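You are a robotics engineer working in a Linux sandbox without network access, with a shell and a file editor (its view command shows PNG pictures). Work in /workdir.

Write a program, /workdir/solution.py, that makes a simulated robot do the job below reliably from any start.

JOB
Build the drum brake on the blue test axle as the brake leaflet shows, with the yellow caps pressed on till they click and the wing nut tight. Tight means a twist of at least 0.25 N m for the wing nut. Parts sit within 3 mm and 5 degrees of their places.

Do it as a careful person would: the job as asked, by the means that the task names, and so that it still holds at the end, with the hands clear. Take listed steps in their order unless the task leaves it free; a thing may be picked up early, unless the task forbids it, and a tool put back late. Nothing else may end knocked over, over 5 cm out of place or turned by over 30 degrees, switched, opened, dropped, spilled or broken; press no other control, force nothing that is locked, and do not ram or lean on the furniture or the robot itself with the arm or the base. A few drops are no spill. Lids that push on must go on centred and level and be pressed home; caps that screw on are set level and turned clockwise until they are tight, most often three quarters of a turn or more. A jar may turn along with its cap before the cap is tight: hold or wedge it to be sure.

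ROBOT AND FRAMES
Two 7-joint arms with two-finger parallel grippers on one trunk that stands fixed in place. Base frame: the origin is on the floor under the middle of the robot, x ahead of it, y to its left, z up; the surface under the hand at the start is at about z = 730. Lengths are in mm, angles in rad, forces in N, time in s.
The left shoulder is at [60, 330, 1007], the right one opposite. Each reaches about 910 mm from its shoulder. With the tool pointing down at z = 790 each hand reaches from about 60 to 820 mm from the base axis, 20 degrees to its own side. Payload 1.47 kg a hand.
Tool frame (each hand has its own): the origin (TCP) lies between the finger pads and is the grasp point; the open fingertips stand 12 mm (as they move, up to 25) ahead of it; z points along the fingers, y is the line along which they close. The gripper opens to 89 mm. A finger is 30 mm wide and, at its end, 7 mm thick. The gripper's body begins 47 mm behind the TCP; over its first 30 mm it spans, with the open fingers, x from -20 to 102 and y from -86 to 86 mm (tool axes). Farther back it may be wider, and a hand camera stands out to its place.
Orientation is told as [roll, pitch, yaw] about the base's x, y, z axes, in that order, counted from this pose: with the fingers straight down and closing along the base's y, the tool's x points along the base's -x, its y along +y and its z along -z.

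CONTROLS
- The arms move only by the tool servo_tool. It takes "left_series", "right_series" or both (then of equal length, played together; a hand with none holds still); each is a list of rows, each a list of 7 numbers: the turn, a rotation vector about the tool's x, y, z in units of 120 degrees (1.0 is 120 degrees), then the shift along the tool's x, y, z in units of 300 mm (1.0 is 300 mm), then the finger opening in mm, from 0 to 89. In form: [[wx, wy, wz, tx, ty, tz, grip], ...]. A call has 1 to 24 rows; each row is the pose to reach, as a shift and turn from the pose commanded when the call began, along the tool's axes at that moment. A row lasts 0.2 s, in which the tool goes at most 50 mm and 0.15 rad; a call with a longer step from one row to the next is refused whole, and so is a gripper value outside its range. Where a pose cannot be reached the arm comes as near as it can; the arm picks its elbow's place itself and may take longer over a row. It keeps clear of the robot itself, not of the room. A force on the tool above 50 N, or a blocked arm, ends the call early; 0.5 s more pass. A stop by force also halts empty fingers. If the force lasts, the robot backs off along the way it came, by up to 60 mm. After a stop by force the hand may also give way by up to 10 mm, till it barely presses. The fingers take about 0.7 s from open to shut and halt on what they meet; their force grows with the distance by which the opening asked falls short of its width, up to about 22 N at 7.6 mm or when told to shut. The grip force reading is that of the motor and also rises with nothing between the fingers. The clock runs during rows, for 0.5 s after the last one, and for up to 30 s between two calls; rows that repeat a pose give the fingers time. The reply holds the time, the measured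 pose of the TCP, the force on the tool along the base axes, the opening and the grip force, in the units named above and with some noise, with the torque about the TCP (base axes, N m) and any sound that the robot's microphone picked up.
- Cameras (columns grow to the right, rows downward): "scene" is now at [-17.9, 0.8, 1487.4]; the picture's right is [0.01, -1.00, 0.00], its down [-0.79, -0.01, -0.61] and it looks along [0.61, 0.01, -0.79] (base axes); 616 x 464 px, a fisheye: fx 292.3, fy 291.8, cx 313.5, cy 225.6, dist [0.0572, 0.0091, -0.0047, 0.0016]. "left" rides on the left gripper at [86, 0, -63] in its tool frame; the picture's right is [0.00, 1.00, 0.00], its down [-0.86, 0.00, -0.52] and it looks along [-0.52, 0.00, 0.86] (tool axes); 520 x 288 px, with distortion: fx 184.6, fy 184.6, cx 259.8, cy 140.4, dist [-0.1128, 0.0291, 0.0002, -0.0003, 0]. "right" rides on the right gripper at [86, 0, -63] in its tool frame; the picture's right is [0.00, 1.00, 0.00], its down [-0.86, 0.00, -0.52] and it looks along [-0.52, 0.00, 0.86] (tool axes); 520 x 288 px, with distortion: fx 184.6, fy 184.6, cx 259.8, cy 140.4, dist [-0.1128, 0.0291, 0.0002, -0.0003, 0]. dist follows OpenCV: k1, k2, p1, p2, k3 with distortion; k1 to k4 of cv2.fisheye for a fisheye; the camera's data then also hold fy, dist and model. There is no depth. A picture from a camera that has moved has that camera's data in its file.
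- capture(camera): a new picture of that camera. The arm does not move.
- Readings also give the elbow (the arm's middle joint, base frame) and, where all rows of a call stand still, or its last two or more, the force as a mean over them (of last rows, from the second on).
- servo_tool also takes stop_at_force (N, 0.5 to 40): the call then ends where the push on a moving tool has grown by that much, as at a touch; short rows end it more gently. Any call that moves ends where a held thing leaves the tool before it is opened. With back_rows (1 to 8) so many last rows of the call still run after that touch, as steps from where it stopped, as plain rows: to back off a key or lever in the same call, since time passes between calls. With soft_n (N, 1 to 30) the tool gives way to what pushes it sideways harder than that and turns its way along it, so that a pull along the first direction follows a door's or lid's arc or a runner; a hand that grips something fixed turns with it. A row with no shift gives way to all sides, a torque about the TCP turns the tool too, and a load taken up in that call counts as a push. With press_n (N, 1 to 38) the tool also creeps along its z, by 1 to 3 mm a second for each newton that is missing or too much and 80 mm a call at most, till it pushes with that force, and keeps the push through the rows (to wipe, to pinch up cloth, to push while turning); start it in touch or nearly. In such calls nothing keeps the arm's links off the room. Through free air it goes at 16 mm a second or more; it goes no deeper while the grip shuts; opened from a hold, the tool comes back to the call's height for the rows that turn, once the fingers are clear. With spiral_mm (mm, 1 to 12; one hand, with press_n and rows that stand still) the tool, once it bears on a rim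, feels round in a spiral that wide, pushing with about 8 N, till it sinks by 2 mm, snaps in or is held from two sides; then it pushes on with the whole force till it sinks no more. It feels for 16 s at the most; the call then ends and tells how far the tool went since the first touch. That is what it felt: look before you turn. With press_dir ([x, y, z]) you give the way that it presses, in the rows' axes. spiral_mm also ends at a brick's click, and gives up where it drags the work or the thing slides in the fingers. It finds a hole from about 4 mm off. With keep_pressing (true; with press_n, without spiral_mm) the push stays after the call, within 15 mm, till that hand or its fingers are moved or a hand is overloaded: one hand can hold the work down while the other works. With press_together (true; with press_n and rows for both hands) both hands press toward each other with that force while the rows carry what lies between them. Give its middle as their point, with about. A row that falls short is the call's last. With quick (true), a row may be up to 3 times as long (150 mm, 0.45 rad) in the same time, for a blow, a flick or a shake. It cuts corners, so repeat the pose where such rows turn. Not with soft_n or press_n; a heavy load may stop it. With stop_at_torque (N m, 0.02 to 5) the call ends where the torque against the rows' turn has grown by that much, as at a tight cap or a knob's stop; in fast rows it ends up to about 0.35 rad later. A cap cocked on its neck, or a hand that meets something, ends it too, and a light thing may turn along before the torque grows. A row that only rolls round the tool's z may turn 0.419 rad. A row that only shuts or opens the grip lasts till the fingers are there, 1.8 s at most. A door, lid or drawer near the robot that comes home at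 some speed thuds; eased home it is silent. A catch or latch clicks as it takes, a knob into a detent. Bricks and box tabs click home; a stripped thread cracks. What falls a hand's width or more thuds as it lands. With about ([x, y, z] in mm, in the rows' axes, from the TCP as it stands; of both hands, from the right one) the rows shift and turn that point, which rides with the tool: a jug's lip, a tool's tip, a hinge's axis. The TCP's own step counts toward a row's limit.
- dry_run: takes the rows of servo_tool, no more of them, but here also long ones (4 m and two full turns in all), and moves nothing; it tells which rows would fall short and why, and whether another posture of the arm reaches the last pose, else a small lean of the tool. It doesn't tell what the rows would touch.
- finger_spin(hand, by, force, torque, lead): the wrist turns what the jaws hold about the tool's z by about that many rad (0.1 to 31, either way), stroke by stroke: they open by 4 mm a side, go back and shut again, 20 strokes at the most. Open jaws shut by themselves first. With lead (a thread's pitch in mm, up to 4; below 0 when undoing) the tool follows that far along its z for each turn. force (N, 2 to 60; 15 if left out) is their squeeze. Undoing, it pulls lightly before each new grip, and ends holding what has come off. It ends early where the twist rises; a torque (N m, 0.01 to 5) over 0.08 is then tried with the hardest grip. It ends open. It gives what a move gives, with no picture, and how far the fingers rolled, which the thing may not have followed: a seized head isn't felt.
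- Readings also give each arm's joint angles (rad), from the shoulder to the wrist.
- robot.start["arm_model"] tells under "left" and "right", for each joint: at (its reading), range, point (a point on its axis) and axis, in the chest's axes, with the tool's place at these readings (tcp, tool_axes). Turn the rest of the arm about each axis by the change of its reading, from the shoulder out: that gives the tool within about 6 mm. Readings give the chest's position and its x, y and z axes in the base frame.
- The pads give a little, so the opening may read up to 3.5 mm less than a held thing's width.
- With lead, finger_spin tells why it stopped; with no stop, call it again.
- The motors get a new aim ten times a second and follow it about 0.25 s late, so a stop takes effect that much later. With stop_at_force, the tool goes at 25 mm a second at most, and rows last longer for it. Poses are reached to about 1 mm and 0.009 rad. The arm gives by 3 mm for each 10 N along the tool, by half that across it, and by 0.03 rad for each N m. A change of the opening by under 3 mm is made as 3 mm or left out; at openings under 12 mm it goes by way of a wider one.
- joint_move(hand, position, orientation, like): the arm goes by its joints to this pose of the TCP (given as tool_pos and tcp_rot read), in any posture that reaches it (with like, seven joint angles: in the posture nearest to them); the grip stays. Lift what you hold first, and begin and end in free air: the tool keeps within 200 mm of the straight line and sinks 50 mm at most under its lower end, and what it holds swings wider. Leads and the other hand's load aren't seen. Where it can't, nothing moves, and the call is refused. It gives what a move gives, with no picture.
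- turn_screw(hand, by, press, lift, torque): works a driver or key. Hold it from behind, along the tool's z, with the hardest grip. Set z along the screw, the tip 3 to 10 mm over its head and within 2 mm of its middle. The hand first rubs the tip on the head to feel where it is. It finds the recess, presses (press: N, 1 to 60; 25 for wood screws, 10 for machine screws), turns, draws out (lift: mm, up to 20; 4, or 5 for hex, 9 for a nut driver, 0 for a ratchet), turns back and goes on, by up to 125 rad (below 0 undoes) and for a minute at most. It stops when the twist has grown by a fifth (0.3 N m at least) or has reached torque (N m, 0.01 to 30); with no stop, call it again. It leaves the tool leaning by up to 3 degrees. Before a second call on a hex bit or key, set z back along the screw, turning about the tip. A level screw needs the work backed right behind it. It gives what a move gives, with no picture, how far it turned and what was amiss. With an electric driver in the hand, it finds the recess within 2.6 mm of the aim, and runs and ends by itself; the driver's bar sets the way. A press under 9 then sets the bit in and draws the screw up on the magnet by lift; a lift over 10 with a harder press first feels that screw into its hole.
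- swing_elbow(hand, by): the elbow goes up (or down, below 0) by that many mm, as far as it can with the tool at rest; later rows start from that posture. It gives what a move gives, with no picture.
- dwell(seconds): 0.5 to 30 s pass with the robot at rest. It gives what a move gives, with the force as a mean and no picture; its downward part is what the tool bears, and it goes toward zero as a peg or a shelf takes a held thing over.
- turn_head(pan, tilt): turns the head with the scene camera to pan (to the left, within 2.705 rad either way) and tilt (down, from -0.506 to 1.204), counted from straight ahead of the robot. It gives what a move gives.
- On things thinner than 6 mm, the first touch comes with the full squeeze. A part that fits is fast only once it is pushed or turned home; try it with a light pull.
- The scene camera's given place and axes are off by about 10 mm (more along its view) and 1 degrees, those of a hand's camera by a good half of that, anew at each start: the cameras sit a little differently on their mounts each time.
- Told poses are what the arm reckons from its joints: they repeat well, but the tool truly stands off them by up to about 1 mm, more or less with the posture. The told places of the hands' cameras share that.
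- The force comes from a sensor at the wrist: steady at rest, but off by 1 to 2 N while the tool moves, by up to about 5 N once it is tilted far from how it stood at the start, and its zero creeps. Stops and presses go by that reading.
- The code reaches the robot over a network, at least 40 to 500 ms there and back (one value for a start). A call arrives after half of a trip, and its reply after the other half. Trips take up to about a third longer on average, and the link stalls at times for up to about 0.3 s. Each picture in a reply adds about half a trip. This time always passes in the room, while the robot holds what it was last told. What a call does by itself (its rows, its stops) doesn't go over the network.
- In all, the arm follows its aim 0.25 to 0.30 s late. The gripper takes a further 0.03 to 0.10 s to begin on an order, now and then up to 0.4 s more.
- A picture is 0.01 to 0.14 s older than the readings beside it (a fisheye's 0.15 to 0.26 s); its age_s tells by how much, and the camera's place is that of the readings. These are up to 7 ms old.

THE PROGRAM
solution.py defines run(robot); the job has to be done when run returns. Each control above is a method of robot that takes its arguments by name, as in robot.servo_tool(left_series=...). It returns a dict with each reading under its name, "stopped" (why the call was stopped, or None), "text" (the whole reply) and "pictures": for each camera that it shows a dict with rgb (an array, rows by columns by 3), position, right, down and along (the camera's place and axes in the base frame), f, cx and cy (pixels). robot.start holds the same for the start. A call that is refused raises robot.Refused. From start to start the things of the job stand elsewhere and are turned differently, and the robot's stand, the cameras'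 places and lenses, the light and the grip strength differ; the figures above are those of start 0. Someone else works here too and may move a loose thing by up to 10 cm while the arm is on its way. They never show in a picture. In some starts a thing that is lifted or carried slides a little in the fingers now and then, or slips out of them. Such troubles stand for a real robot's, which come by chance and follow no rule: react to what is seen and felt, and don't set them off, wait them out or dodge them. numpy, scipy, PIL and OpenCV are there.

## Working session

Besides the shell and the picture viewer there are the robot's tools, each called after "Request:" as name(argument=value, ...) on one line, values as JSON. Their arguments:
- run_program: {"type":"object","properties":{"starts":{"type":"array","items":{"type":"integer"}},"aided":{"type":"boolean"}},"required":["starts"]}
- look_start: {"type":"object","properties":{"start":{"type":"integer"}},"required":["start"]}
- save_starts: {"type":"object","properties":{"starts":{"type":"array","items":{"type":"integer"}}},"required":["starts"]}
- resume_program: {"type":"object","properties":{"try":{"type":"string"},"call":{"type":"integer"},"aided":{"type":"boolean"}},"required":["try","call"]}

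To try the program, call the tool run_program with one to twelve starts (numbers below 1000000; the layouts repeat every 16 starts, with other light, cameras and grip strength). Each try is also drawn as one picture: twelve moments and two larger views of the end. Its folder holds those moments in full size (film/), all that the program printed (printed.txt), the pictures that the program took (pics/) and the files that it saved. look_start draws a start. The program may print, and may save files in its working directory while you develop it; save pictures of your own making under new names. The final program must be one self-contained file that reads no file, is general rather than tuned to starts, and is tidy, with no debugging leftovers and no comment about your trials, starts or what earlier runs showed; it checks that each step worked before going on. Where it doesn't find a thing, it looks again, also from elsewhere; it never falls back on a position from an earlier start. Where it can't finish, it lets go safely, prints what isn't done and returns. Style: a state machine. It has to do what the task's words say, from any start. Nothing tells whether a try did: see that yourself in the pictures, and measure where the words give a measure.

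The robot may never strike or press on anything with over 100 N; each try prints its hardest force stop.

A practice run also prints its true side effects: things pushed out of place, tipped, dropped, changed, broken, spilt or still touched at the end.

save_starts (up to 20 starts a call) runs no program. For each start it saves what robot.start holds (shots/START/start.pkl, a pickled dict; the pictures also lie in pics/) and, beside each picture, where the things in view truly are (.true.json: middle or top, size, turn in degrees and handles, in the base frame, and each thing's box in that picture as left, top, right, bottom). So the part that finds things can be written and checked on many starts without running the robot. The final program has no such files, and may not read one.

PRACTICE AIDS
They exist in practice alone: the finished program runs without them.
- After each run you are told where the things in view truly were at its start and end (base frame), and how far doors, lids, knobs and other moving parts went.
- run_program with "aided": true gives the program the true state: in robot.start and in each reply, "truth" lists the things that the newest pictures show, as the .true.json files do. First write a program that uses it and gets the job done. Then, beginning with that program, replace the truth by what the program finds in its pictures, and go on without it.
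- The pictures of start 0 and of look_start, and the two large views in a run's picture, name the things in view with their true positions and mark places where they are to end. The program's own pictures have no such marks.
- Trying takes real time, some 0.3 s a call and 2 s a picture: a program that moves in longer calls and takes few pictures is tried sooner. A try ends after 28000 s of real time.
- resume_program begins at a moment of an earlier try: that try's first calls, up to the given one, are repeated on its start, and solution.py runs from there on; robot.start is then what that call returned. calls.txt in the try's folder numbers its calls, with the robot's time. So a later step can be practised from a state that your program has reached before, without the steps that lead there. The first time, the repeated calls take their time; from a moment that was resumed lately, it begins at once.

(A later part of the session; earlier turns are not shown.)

```bash
cd /workdir/dev && sed -n 295,410p p70_job.py
```

```text
            return self.choose
        if not self.again('survey', 3):
            return self.give_up
        if self.tries['survey'] == 2 and self.fitted('drum') and self.undo_to('drum'):
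            self.clearing, self.hints = True, [self.axle[:3, 3]]
            return self.choose
        pictures = self.look_round(self.axle[:3, 3] + 40 * UP, 180, 4)
        for hand in sorted(self.hands, key=lambda hand: hand is not self.hand):
            pictures += self.look_over_table(hand)
        self.board = find_board(self.ground, pictures, self.things()[:1])
        self.hints = self.recognise(pictures, self.axle[:2, 3] - [310, 500], self.axle[:2, 3] + [370, 450])
        self.hints.append(self.axle[:3, 3])
        return self.choose

    def undo_to(self, name):
        """Strikes the last part of this name and all later ones off the list; tells whether they can come off."""
        first = max(number for number, part in enumerate(self.done) if part.name == name)
        self.undone += 1
        if self.undone > 12 or any(part.fast for part in self.done[first:]):
            return False
        print('taking back:', ', '.join(part.name for part in self.done[first:]))
        del self.done[first:]
        self.tries.clear()
        return True

    def take_back(self):
        """Makes room round a part that the fingers cannot get at, by taking off the one fitted last."""
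        if not self.done or not self.undo_to(self.done[-1].name):
            return self.give_up
        self.clearing = True
        return self.choose

    def audit(self):
        """After a knock, makes sure that the parts inside the open brake still sit as they should."""
        self.shaken = False
        if len(self.done) < 2 or self.fitted('cap'):
            return self.choose
        views = self.look_round(self.axle[:3, 3] + 50 * UP, 150, 4)
        self.measure_axle(views)
        for step, part in list(zip(STEPS, self.done))[1:]:
            kept = part.T
            if part.name in SHOES:
                self.measure_shoe(part, views, 45)
            else:
                match, length = edge_match(part.shape, kept, views, self.things(part))
                find = Finder(views, self.things(part), self.ground).near(part.kind, kept)
                print('check audit', part.name, match, length, find.match)
                if match > 0.45 or length < 60:
                    continue
                part.T = find.T
            if not self.is_seated(part, step, rad(14)):
                if part.name == 'spring' and self.done[-1] is not part:
                    self.undo_to('spring')
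                return self.choose if part not in self.done or self.undo_to(part.name) else self.give_up
        return self.choose

    def inspect(self):
        """Makes sure from close by how the part lies."""
        part = self.part
        views = self.look_round(part.middle, 125 + part.shape.radius)
        if views and self.from_axle(part.middle) < 70:
            self.measure_axle(views)
        find = Finder(views, self.things(part), self.ground).near(part.kind, part.T) if views else None
        if not find or not find.convincing:
            self.hints.insert(0, part.middle)
            part.T = None
            return self.search
        part.T = find.T
        return self.check if self.is_seated(part, self.step) and not self.clearing else self.decide

    def decide(self):
        part, hands = self.part, [(hand, 0.25 * (hand is not self.hand)) for hand in self.hands]
        planner = Planner(part, hands, self.obstacles(part), self.failed)
        self.plan = None
        if part.name == self.step.name and not self.in_the_way(part):
            self.plan = planner.to_seat(self.step, self.seat_of(self.step))
            if self.plan:
                return self.measure_seat
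        self.plan = planner.to_table(self.free_spots(part, part.middle))
        return self.pick if self.plan else self.make_room

    def make_room(self):
        """For a part that cannot be gripped: looks again, then has what stands near it taken away."""
        part = self.part
        self.tries['look'] += 1
        for hand in self.hands:
            hand.refused.clear()
        if self.again((part, 'no grasp'), 1):
            return self.inspect
        points = apply(part.T, part.shape.points[::5])
        gaps = {other: np.linalg.norm(points[:, None] - apply(other.T, other.shape.points[::5]), axis=2).min()
                for other in set(self.loose()) - self.stuck - {part}}
        self.crowding.discard(part)
        if gaps and min(gaps.values()) < 45 and self.again('crowding', 4):
            self.crowding.add(min(gaps, key=gaps.get))
        elif self.under_plate(points).any():
            self.stuck.add(part)
            self.crowding.add(part)
        elif not self.again('hopeless', 2):
            return self.give_up
        return self.choose

    def measure_seat(self):
        hand, plan, step = self.use(self.plan.hand), self.plan, self.step
        hand.opening = WIDE
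        seat = self.seat_of(step)
        work = shifted(seat @ plan.twin @ plan.grasp.tool, plan.fall * UP)
        target = apply(self.axle, np.array(step.seat) * [0.5, 0.6, 0] + [0, 0, 55])
        views = hand.sight(work, target, 165, self.obstacles())
        self.measure_axle(views)
        if step.carrier != 'axle':
            plate = self.fitted('plate')
            plate.T = fit(plate.shape, plate.T, views, [0.2, 0.2, 0.02, 1e-4, 1e-4, 0.005], self.things(plate), (2, 1.5, 1.2))
        if step.carrier == 'shoes':
            for name in SHOES:
                self.measure_shoe(self.fitted(name), views)
```

```bash
cd /workdir/dev && cat p50_hand.py p60_plan.py
```

```text
# ---------------------------------------------------------------------------
# One arm with its gripper and camera.
# ---------------------------------------------------------------------------

class Dropped(Exception):
    """The held part has left the fingers."""


class Snag(Exception):
    """A move or a step did not go as planned."""


def lean_of(R):
    """The turn, as a vector, that takes a tool from straight down to where R points it."""
    return unit(np.cross(-UP, R[:, 2])) * math.acos(np.clip(-R[2, 2], -1, 1))


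def yaw_of(R):
    return heading(-(turn(-lean_of(R)) @ R)[:, 0])


def rise(T, boxes, points, floor=TABLE):
    """How far boxes in the frame T must go up to be clear above the floor and the points."""
    corners = apply(T, box_corners(boxes)).reshape(-1, 3)
    low, high = corners.min(0), corners.max(0)
    near = (points[:, 2] > low[2] - 25) & ((points[:, :2] > low[:2]) & (points[:, :2] < high[:2])).all(1)
    local = apply(inv(T), points[near]).astype(np.float32)
    down = np.where(np.abs(T[2, :3]) < 1e-6, 1e-6, -T[2, :3])
    enter, leave = -np.inf, np.inf
    for k in range(3):
        first, last = np.sort(boxes[:, :, k] / down[k], 1).astype(np.float32).T
        start = local[:, k] / np.float32(down[k])
        enter, leave = np.maximum(enter, first[:, None] - start), np.minimum(leave, last[:, None] - start)
    return float(leave[enter < leave].max(initial=max(floor - low[2], -25)))


def grown(boxes, margin):
    return boxes + [[-margin], [margin]]


def cover(points, cell=24):
    """A few boxes that hold all the points between them."""
    columns = np.floor(points[:, :2] / cell).astype(int) @ [1, 1000]
    return np.array([(inside.min(0), inside.max(0)) for column in np.unique(columns) for inside in [points[columns == column]]])


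def between(A, B, step, turn_step=0.14):
    """Poses on the straight way from A to B, without A."""
    shift, spin = B[:3, 3] - A[:3, 3], turn_vector(A[:3, :3].T @ B[:3, :3])
    n = max(1, math.ceil(np.linalg.norm(shift) / step), math.ceil(np.linalg.norm(spin) / turn_step))
    return [pose(A[:3, 3] + shift * k / n, A[:3, :3] @ turn(spin * k / n)) for k in range(1, n + 1)]


class Hand:
    FLANGE, WRIST_OFFSET, ARM = 247.0, 76.0, 649.0
    EASY_POSTURE = [-0.4, -0.8, 0.0, 2.5, 0.0, 1.4, -2.3]

    def __init__(self, robot, side):
        self.robot, self.side = robot, side
        self.sign = 1 if side == 'left' else -1
        self.shoulder = np.array([60.0, 330.0 * self.sign, 1007.0])
        self.home = pose([300, 430 * self.sign, 1020], rz(rad(70 * self.sign)) @ DOWN)
        self.mount, self.wood, self.axle = np.eye(4), None, None
        self.load = self.grasp = self.load_width = None
        self.refused, self.heard, self.idle = [], '', np.zeros((2, 3))
        self.note(robot.start)
        self.aim, self.opening = self.at, min(WIDE, self.width)

    def note(self, reply):
        def reading(name):
            return np.array(reply[f'{self.side}_{name}'], float)

        self.at = pose(reading('tool_pos'), Rotation.from_euler('xyz', reading('tcp_rot')).as_matrix() @ DOWN)
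        self.force, self.torque = reading('wrist_force'), reading('ft_torque')
        self.width, self.joints = float(reading('gripper_width')), reading('joint angles')
        self.heard += str(reply.get('heard') or '')

    @property
    def push(self):
        """The force on the tool, beyond what it bore when it last stood in free air."""
        return self.force - self.idle[0]

    @property
    def wrench(self):
        return self.torque - self.idle[1]

    def look(self):
        return Picture(self.robot.capture(camera=self.side)['pictures'][self.side], self)

    # What the arm can reach.

    def bearing(self, T):
        return heading(T[:3, 3] - self.FLANGE * T[:3, 2] - self.shoulder)

    def wrist_turn(self, T):
        """The last joint's angle: it ends at 0 and at a full turn, where the camera faces the elbow."""
        return (yaw_of(T[:3, :3]) - self.bearing(T)) % (2 * PI)

    def present_turn(self):
        joint = PI + self.sign * self.joints[6]
        return joint + wrap(self.wrist_turn(self.aim) - joint)

    @property
    def twisted(self):
        """Whether the upper arm has wound so far round that the shoulder may run out of travel."""
        return abs(self.joints[2]) > 1.2

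    def slack(self, T):
        """How many mm the arm has to spare at a pose; below 0 where it cannot take it."""
        if any(np.linalg.norm(T[:2, 3] - other[:2, 3]) < 25 and np.trace(T[:3, :3].T @ other[:3, :3]) > 2.93
               for other in self.refused):
            return -1.0
        arm = T[:3, 3] - self.FLANGE * T[:3, 2] - self.shoulder
        along = arm @ T[:3, 2]
        stretch = math.hypot(np.linalg.norm(arm - along * T[:3, 2]) - self.WRIST_OFFSET, along)
        fold = math.atan2(np.linalg.norm(np.cross(arm, T[:3, 2])), along)
        return min(self.ARM - 8 - stretch, stretch - 150, arm[0] - 60, 600 + self.sign * arm[1],
                   200 * (rad(155) - abs(self.wrist_turn(T) - PI)), 200 * (rad(140) - fold), 200 * (fold - rad(25)))

    # Moves.

    def rows(self, poses):
        """The poses as rows for the robot, with turns that run on smoothly past a half turn."""
        rows, last = [], np.zeros(3)
        for T in poses:
            shift, spin = np.split(untwist(inv(self.aim) @ T), 2)
            last = min(spin, spin - 2 * PI * unit(spin), key=lambda option: np.linalg.norm(option - last))
            rows.append([*map(float, last / rad(120)), *map(float, shift / 300), float(self.opening)])
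        return {self.side + '_series': rows}

    def play(self, poses, **options):
        """Goes through the poses; tells whether a stop that was asked for ended it."""
        for first in range(0, len(poses), 24):
            chunk = poses[first:first + 24]
            reply = self.robot.servo_tool(**self.rows(chunk), **options)
            self.note(reply)
            stopped = reply['stopped'] or ''
            self.aim = self.at if stopped else chunk[-1]
            if self.load and ('left the tool' in stopped or self.width < self.load_width - 4.5):
                raise Dropped
            if stopped and 'asked' not in stopped and 'spiral_mm' not in options:
                raise Snag(stopped)
            if stopped:
                return True
        return False

    def move(self, T, step=40.0, rest=0, **options):
        return self.play(between(self.aim, T, step) + [T] * rest, **options)

    def move_by(self, shift, step=40.0, **options):
        return self.move(shifted(self.aim, shift), step, **options)

    def settle(self, T, step=15.0, within=0.6):
        """Goes to a pose in free air and corrects what is left over."""
        self.move(T, step, rest=1)
        for _ in range(3):
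            error, skew = self.at[:3, 3] - T[:3, 3], turn_vector(self.at[:3, :3] @ T[:3, :3].T)
            if np.linalg.norm(error * [1, 1, 0.5]) < within and np.abs(skew).max() < 0.012:
                break
            if np.linalg.norm(error) > 15 or np.linalg.norm(skew) > 0.1:
                self.aim = self.at
                raise Snag('the arm fell short')
            self.aim = pose(T[:3, 3] + np.where(np.abs(error) > 1.5, 1, 0.7) * error,
                            turn(np.where(np.abs(skew) > 0.009, skew, 0)) @ T[:3, :3])
            self.move(T, step, rest=1)
        self.idle = np.array([self.force, self.torque])

    def relax(self):
        """Goes home by the joints, which also sorts out an awkward posture."""
        self.note(self.robot.joint_move(hand=self.side, position=self.home[:3, 3].tolist(), like=self.EASY_POSTURE,
                                        orientation=Rotation.from_matrix(self.home[:3, :3] @ DOWN).as_euler('xyz').tolist()))
        self.aim = self.at

    def lower(self, z, step, force):
        """Goes straight down to a height; tells whether something stopped it on the way."""
        return z < self.aim[2, 3] - 0.1 and self.move_by(UP * (z - self.aim[2, 3]), step, rest=1, stop_at_force=force)

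    def bear_down(self, force, rows, **options):
        """Presses straight down with a force, for the time of so many rows."""
        self.play([self.aim] * rows, press_n=force, press_dir=(-self.aim[2, :3]).tolist(), **options)
        self.aim = self.at

    def set_fingers(self, opening):
        self.opening = opening
        self.play([self.aim] * 3)

    def grip(self, width):
        """Grips with full force; the fingers lengthen as they shut, so they go no farther than that takes."""
        self.set_fingers(width - 12 if width > 25 else 0)

    def boxes(self):
        more = cover(apply(self.grasp, self.load.shape.points)) if self.load else finger_boxes(self.opening)
        return np.vstack([finger_boxes(self.width), BODY_BOXES, more])

    def cruise(self, T, boxes, obstacles):
        """The height at which to pass a place: low with a load, which then has not far to fall."""
        if not self.load:
            return T[2, 3] + max(0, rise(T, boxes, obstacles, TABLE + 40))
        low = shifted(T, UP * (TABLE - T[2, 3]))
        return TABLE + rise(low, boxes, obstacles)

    def route(self, goal, obstacles):
        """Poses that lead up, over the obstacles and down to the goal, with the wrist turning the way it can."""
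        start = self.aim
        ends = [np.r_[T[:3, 3], lean_of(T[:3, :3]), self.bearing(T) + wrist]
                for T, wrist in ((start, self.present_turn()), (goal, self.wrist_turn(goal)))]
        way = ends[1] - ends[0]
        step, margin = (28.0, 9.0) if self.load else (42.0, 14.0)
        n = max(1, math.ceil(np.linalg.norm(way[:3]) / step), math.ceil(np.linalg.norm(way[3:]) / 0.13))
        poses = [pose(v[:3], turn(v[3:6]) @ rz(v[6]) @ DOWN) for v in np.linspace(*ends, n + 1)]
        boxes = grown(self.boxes(), margin)
        heights = ndimage.maximum_filter1d([self.cruise(T, boxes, obstacles) for T in poses], 3)
        heights[[0, -1]] = np.maximum(heights[[0, -1]], [start[2, 3], goal[2, 3]])
        heights = (heights - step * np.abs(np.subtract.outer(range(n + 1), range(n + 1)))).max(1)
        over = [shifted(T, UP * (z - T[2, 3])) for T, z in zip(poses, heights)]
        path = between(start, over[0], step / 2) + [over[0]] if heights[0] > start[2, 3] + 1 else []
        for A, B in zip(over, over[1:]):
            path += between(A, B, 48.0, 0.148)
        return path + ([over[-1]] + between(over[-1], goal, step / 2) if heights[-1] > goal[2, 3] + 1 else [])

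    def can_follow(self, path):
        picks = sorted({*np.linspace(0, len(path) - 1, 12).astype(int)})
        return 'short' not in self.robot.dry_run(**self.rows([path[k] for k in picks]))['text']

    def reach(self, goal, obstacles):
        """Goes over the obstacles to the goal; tells whether the arm could."""
        path = self.route(goal, obstacles)
        if not self.can_follow(path):
            self.refused.append(goal)
            return False
        self.play(path + [goal] * 2)
        error = untwist(inv(goal) @ self.at)
        if np.linalg.norm(error[:3]) > 12 or np.linalg.norm(error[3:]) > 0.1:
            self.aim = self.at
            self.refused.append(goal)
            return False
        return True

    def go(self, goal, obstacles):
        if not self.reach(goal, obstacles):
            raise Snag('out of reach')

    def clear_of(self, T, obstacles, margin):
        """The pose, raised as far as the hand and its load need to be clear."""
        return shifted(T, UP * max(0, rise(T, grown(self.boxes(), margin), obstacles)))

    def sight(self, work, target, distance, obstacles):
        """Pictures of a point in the posture that will work on it, so that the arm's own error drops out."""
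        pictures = []
        for direction in ((0.2, -0.34, 1), (-0.2, -0.34, 1), (0, 0.08, 1)):
            for shortening in (1, 0.5, 0):
                ray = LENS[:3, :3] @ unit(shortening * np.array(direction) + (1 - shortening) * np.array([0, 0.08, 1]))
                T = self.clear_of(pose(target - work[:3, :3] @ (LENS[:3, 3] + distance * ray), work[:3, :3]), obstacles, 15)
                if self.slack(T) > -6 and self.reach(T, obstacles):
                    pictures.append(self.look())
                    break
        if not pictures or not self.can_follow([work]):
            self.refused.append(work)
            raise Snag('out of reach')
        return pictures

    def view(self, target, distance, obstacles, stances):
        """Takes a picture of a point from the cheapest stance that the arm can take, or gives None.

        A stance is a cost, the tool's yaw and its pitch; the pitch STEEP looks straight down."""
        present, boxes, choices = self.present_turn(), grown(self.boxes(), 14.0), []
        for cost, yaw, pitch in stances:
            R = rz(yaw) @ ry(pitch) @ DOWN
            T = pose(target - R @ (LENS[:3, 3] + distance * SIGHT), R)
            slack = self.slack(T)
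            if slack > 0:
                choices.append((cost + 0.25 * abs(self.wrist_turn(T) - present) + 0.02 * max(0, 30 - slack), T))
        tries = 0
        for _, T in sorted(choices, key=lambda choice: choice[0]):
            if tries < 8 and self.slack(T) > 0 and rise(T, boxes, obstacles, TABLE + 30) <= 0:
                tries += 1
                if self.reach(T, obstacles):
                    return self.look()
        return None


# ---------------------------------------------------------------------------
# Choosing a grasp that works both where a part lies and where it is to go.
# ---------------------------------------------------------------------------

Grasp = namedtuple('Grasp', 'tool centre width plain cost')
Plan = namedtuple('Plan', 'cost hand grasp opening twin goal fall release')
MOST_LEAN = rad(69)


@cache
def grasps(kind):
    """All ways to hold a kind of part; tool is the tool's pose in the part's frame."""
    found = []
    for number, (centre, axis, width) in enumerate(kind.grips):
        for y in np.outer((1, -1), axis):
            z = unit(y * y[2] - UP) if abs(y[2]) < 0.99 else np.array([1.0, 0, 0])
            for pitch in np.radians(np.arange(0, 360, 11.25)):
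                R = np.column_stack([np.cross(y, z), y, z]) @ ry(pitch)
                found += [Grasp(pose(centre - R @ [offset, 0, fingertip(width) - bite], R), np.array(centre, float), width,
                                number == 0 and offset == 0, 0.06 * abs(offset) + 0.25 * rank + 0.3 * (number and kind.spins in (1, 2) and kind.name != 'plate'))
                          for offset in (0, -6, 6, -11, 11) for rank, bite in enumerate(kind.bites)]
    return found


def hold_of(shape, grasp):
    """How far inside the rims of both pads a grasp has the part; 0 if the fingers cannot shut on it."""
    local, boxes = apply(inv(grasp.tool), shape.points), finger_boxes(grasp.width + 1.5)
    if ((local[:, None] > boxes[:, 0]) & (local[:, None] < boxes[:, 1])).all(2).any():
        return 0.0
    inside = np.minimum(fingertip(grasp.width) - local[:, 2], 15 - np.abs(local[:, 0]))
    return min(inside[np.abs(side * local[:, 1] - grasp.width / 2) < 3].max(initial=0) for side in (-1, 1))


def hand_boxes(width, opening, margin):
    """The room that the hand takes up while its fingers go from one width to the other."""
    fingers = [finger_boxes(gap) for gap in np.linspace(width, opening, 3)]
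    return np.vstack([np.vstack(fingers) + [[-margin, -margin, 0], [margin, margin, 0.2]], grown(BODY_BOXES, margin)])


def lean(T):
    return math.acos(np.clip(-T[2, 2], -1, 1))


class Planner:
    """Plans for one part, among the points of all other things."""

    def __init__(self, part, hands, obstacles, failed):
        self.part, self.kind, self.hands, self.obstacles, self.failed = part, part.kind, hands, obstacles, failed
        self.own = apply(part.T, part.shape.points)

    def strain(self, hand, T):
        """What a pose costs the arm, or None."""
        slack = min(hand.slack(T), hand.slack(shifted(T, 45 * UP)))
        return None if slack <= 0 or lean(T) > MOST_LEAN else lean(T) + 0.015 * max(0, 40 - slack)

    def opening(self, grasp):
        """How wide the fingers can come down round the part and what that costs, or None."""
        tool, hold = self.part.T @ grasp.tool, hold_of(self.kind.shape, grasp)
        if hold < 1.4:
            return None
        for spare, margin, cost in ((14, 4, 0), (9, 2, 0.4), (6, 0.8, 1.0), (4, 0, 2.0)):
            opening = min(WIDE, grasp.width + spare)
            if (rise(tool, hand_boxes(opening, opening, 0), self.own) <= 0
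                    and rise(tool, hand_boxes(grasp.width, opening, margin), self.obstacles) <= 0):
                return opening, cost + 0.3 * max(0, 4.5 - hold)
        return None

    def picks(self, worth):
        """The grasps that an arm can take where the part lies, the cheapest first; worth adds to their cost."""
        choices = []
        for grasp in grasps(self.kind):
            tool = self.part.T @ grasp.tool
            if lean(tool) < MOST_LEAN and abs(tool[2, 1]) < 0.6:
                lowest = tool[2, 3] + fingertip(grasp.width) * tool[2, 2] - 15 * abs(tool[2, 0])
                extra = worth(grasp) if lowest > TABLE else None
                for hand, bias in self.hands if extra is not None else ():
                    strain = self.strain(hand, tool)
                    if strain is not None:
                        doubt = sum(0.4 * np.allclose(plan.grasp.tool[:3, :3], grasp.tool[:3, :3], atol=0.1) + 0.15
                                    for plan in self.failed if plan.hand is hand)
                        choices.append((grasp.cost + strain + extra + bias + doubt + abs(tool[2, 1]), hand, grasp))
        for cost, hand, grasp in sorted(choices, key=lambda choice: choice[0])[:1500]:
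            room = self.opening(grasp)
            if room:
                yield cost + room[1], hand, grasp, room[0]

    def best(self, worth, finish):
        plans = []
        for number, (cost, hand, grasp, opening) in enumerate(self.picks(worth)):
            plans += [Plan(cost + extra, hand, grasp, opening, *rest) for extra, *rest in finish(hand, grasp)]
            if number > 120 or plans and number > 24:
                break
        return min(plans, key=lambda plan: plan.cost, default=None)

    def to_seat(self, step, seat):
        """A plan that takes the part straight to its seat, or None."""
        kind = self.kind
        twins = [kind.about_middle(R) for R in ([rz(rad(a)) for a in range(0, 360, 15)] if step.name == 'nut' else kind.twins)]

        def worth(grasp):
            least = min(lean(pose(R=flip) @ grasp.tool) for flip in kind.flips)
            return 2 * least if least <= step.lean and (grasp.plain or step.lean > 0.01) else None

        def finish(hand, grasp):
            wrist, choices = hand.wrist_turn(self.part.T @ grasp.tool), []
            for twin in twins:
                tool = seat @ twin @ grasp.tool
                strain, turned = self.strain(hand, tool), hand.wrist_turn(tool)
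                if strain is not None and lean(tool) <= step.lean + 0.01:
                    if step.name != 'nut':
                        choices.append((strain + 0.12 * abs(turned - wrist), twin, tool))
                    elif abs(turned - rad(272)) < rad(20) and all(hand.slack(tool @ pose(R=rz(a))) > 0 for a in (1.5, 3, 4)):
                        choices.append((strain + abs(turned - rad(272)), twin, tool))
            for cost, twin, tool in sorted(choices, key=lambda choice: choice[0])[:8]:
                for spare, margin, extra in ((10, 2, 0), (6, 0.8, 0.4)):
                    release = min(WIDE, grasp.width + spare)
                    fall = max(0, rise(tool, hand_boxes(grasp.width, release, margin), self.obstacles))
                    if fall <= step.fall:
                        yield cost + extra + 0.15 * fall, twin, None, fall, release

        return self.best(worth, finish)

    def to_table(self, spots):
        """A plan that sets the part down on a free spot, to end as nearly upright as the arm can manage, or None."""
        kind, R = self.kind, self.part.T[:3, :3]
        targets = []
        for down in {tuple(np.round(twin @ -rest[2], 2) + 0.0) for rest in kind.rests for twin in kind.twins}:
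            down = unit(np.array(down))
            awry = min(math.acos(np.clip(-(flip @ down)[2], -1, 1)) for flip in kind.flips)
            for short in np.arange(0, kind.topple + 0.01, 0.2):
                for side in np.arange(0, 2 * PI, PI / 8) if short else [0]:
                    up = -resting(down).T @ rz(side) @ rx(short) @ -UP
                    turned = resting(-R @ up) @ R
                    swing = math.acos(np.clip(up @ R[2], -1, 1))
                    if swing < 2 * MOST_LEAN:
                        targets.append((3 * awry + 1.8 * short + 0.3 * swing, turned, kind.depth(turned)))
        costs, turns, depths = map(np.array, zip(*targets))

        @cache
        def corners(width):
            return box_corners(hand_boxes(width, min(WIDE, width + 10), 0)).reshape(-1, 3)

        def options(grasp):
            """For each target, its cost and how far the part has to fall at the end."""
            leans = np.arccos(np.clip(-turns[:, 2] @ grasp.tool[:3, 2], -1, 1))
            lowest = (turns[:, 2] @ (apply(grasp.tool, corners(grasp.width)) - kind.shape.middle).T).min(1)
            falls = np.maximum(0, 0.3 - lowest - depths)
            return np.where((leans < MOST_LEAN) & (falls < 1.5 + 12 * kind.topple), costs + 0.2 * falls + leans, np.inf), falls

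        def worth(grasp):
            least = options(grasp)[0].min()
            return least if np.isfinite(least) else None

        def finish(hand, grasp):
            wrist, (prices, falls), choices = hand.wrist_turn(self.part.T @ grasp.tool), options(grasp), []
            for k in prices.argsort()[:2]:
                for extra, spot in spots if np.isfinite(prices[k]) else ():
                    for yaw in np.radians(np.arange(0, 360, 30)):
                        goal = pose(spot + depths[k] * UP - rz(yaw) @ turns[k] @ kind.shape.middle, rz(yaw) @ turns[k])
                        tool = shifted(goal @ grasp.tool, falls[k] * UP)
                        strain = self.strain(hand, tool)
                        if strain is not None:
                            turning = abs(hand.wrist_turn(tool) - wrist)
                            choices.append((prices[k] - prices.min() + extra + strain + 0.15 * turning, goal, falls[k]))
            release = min(WIDE, grasp.width + 10)
            boxes = hand_boxes(grasp.width, release, 5)
            for cost, goal, fall in sorted(choices, key=lambda choice: choice[0])[:25]:
                if rise(goal @ grasp.tool, boxes, self.obstacles, TABLE - 99) <= fall:
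                    yield cost, np.eye(4), goal, fall, release
                    return

        return self.best(worth, finish)
```

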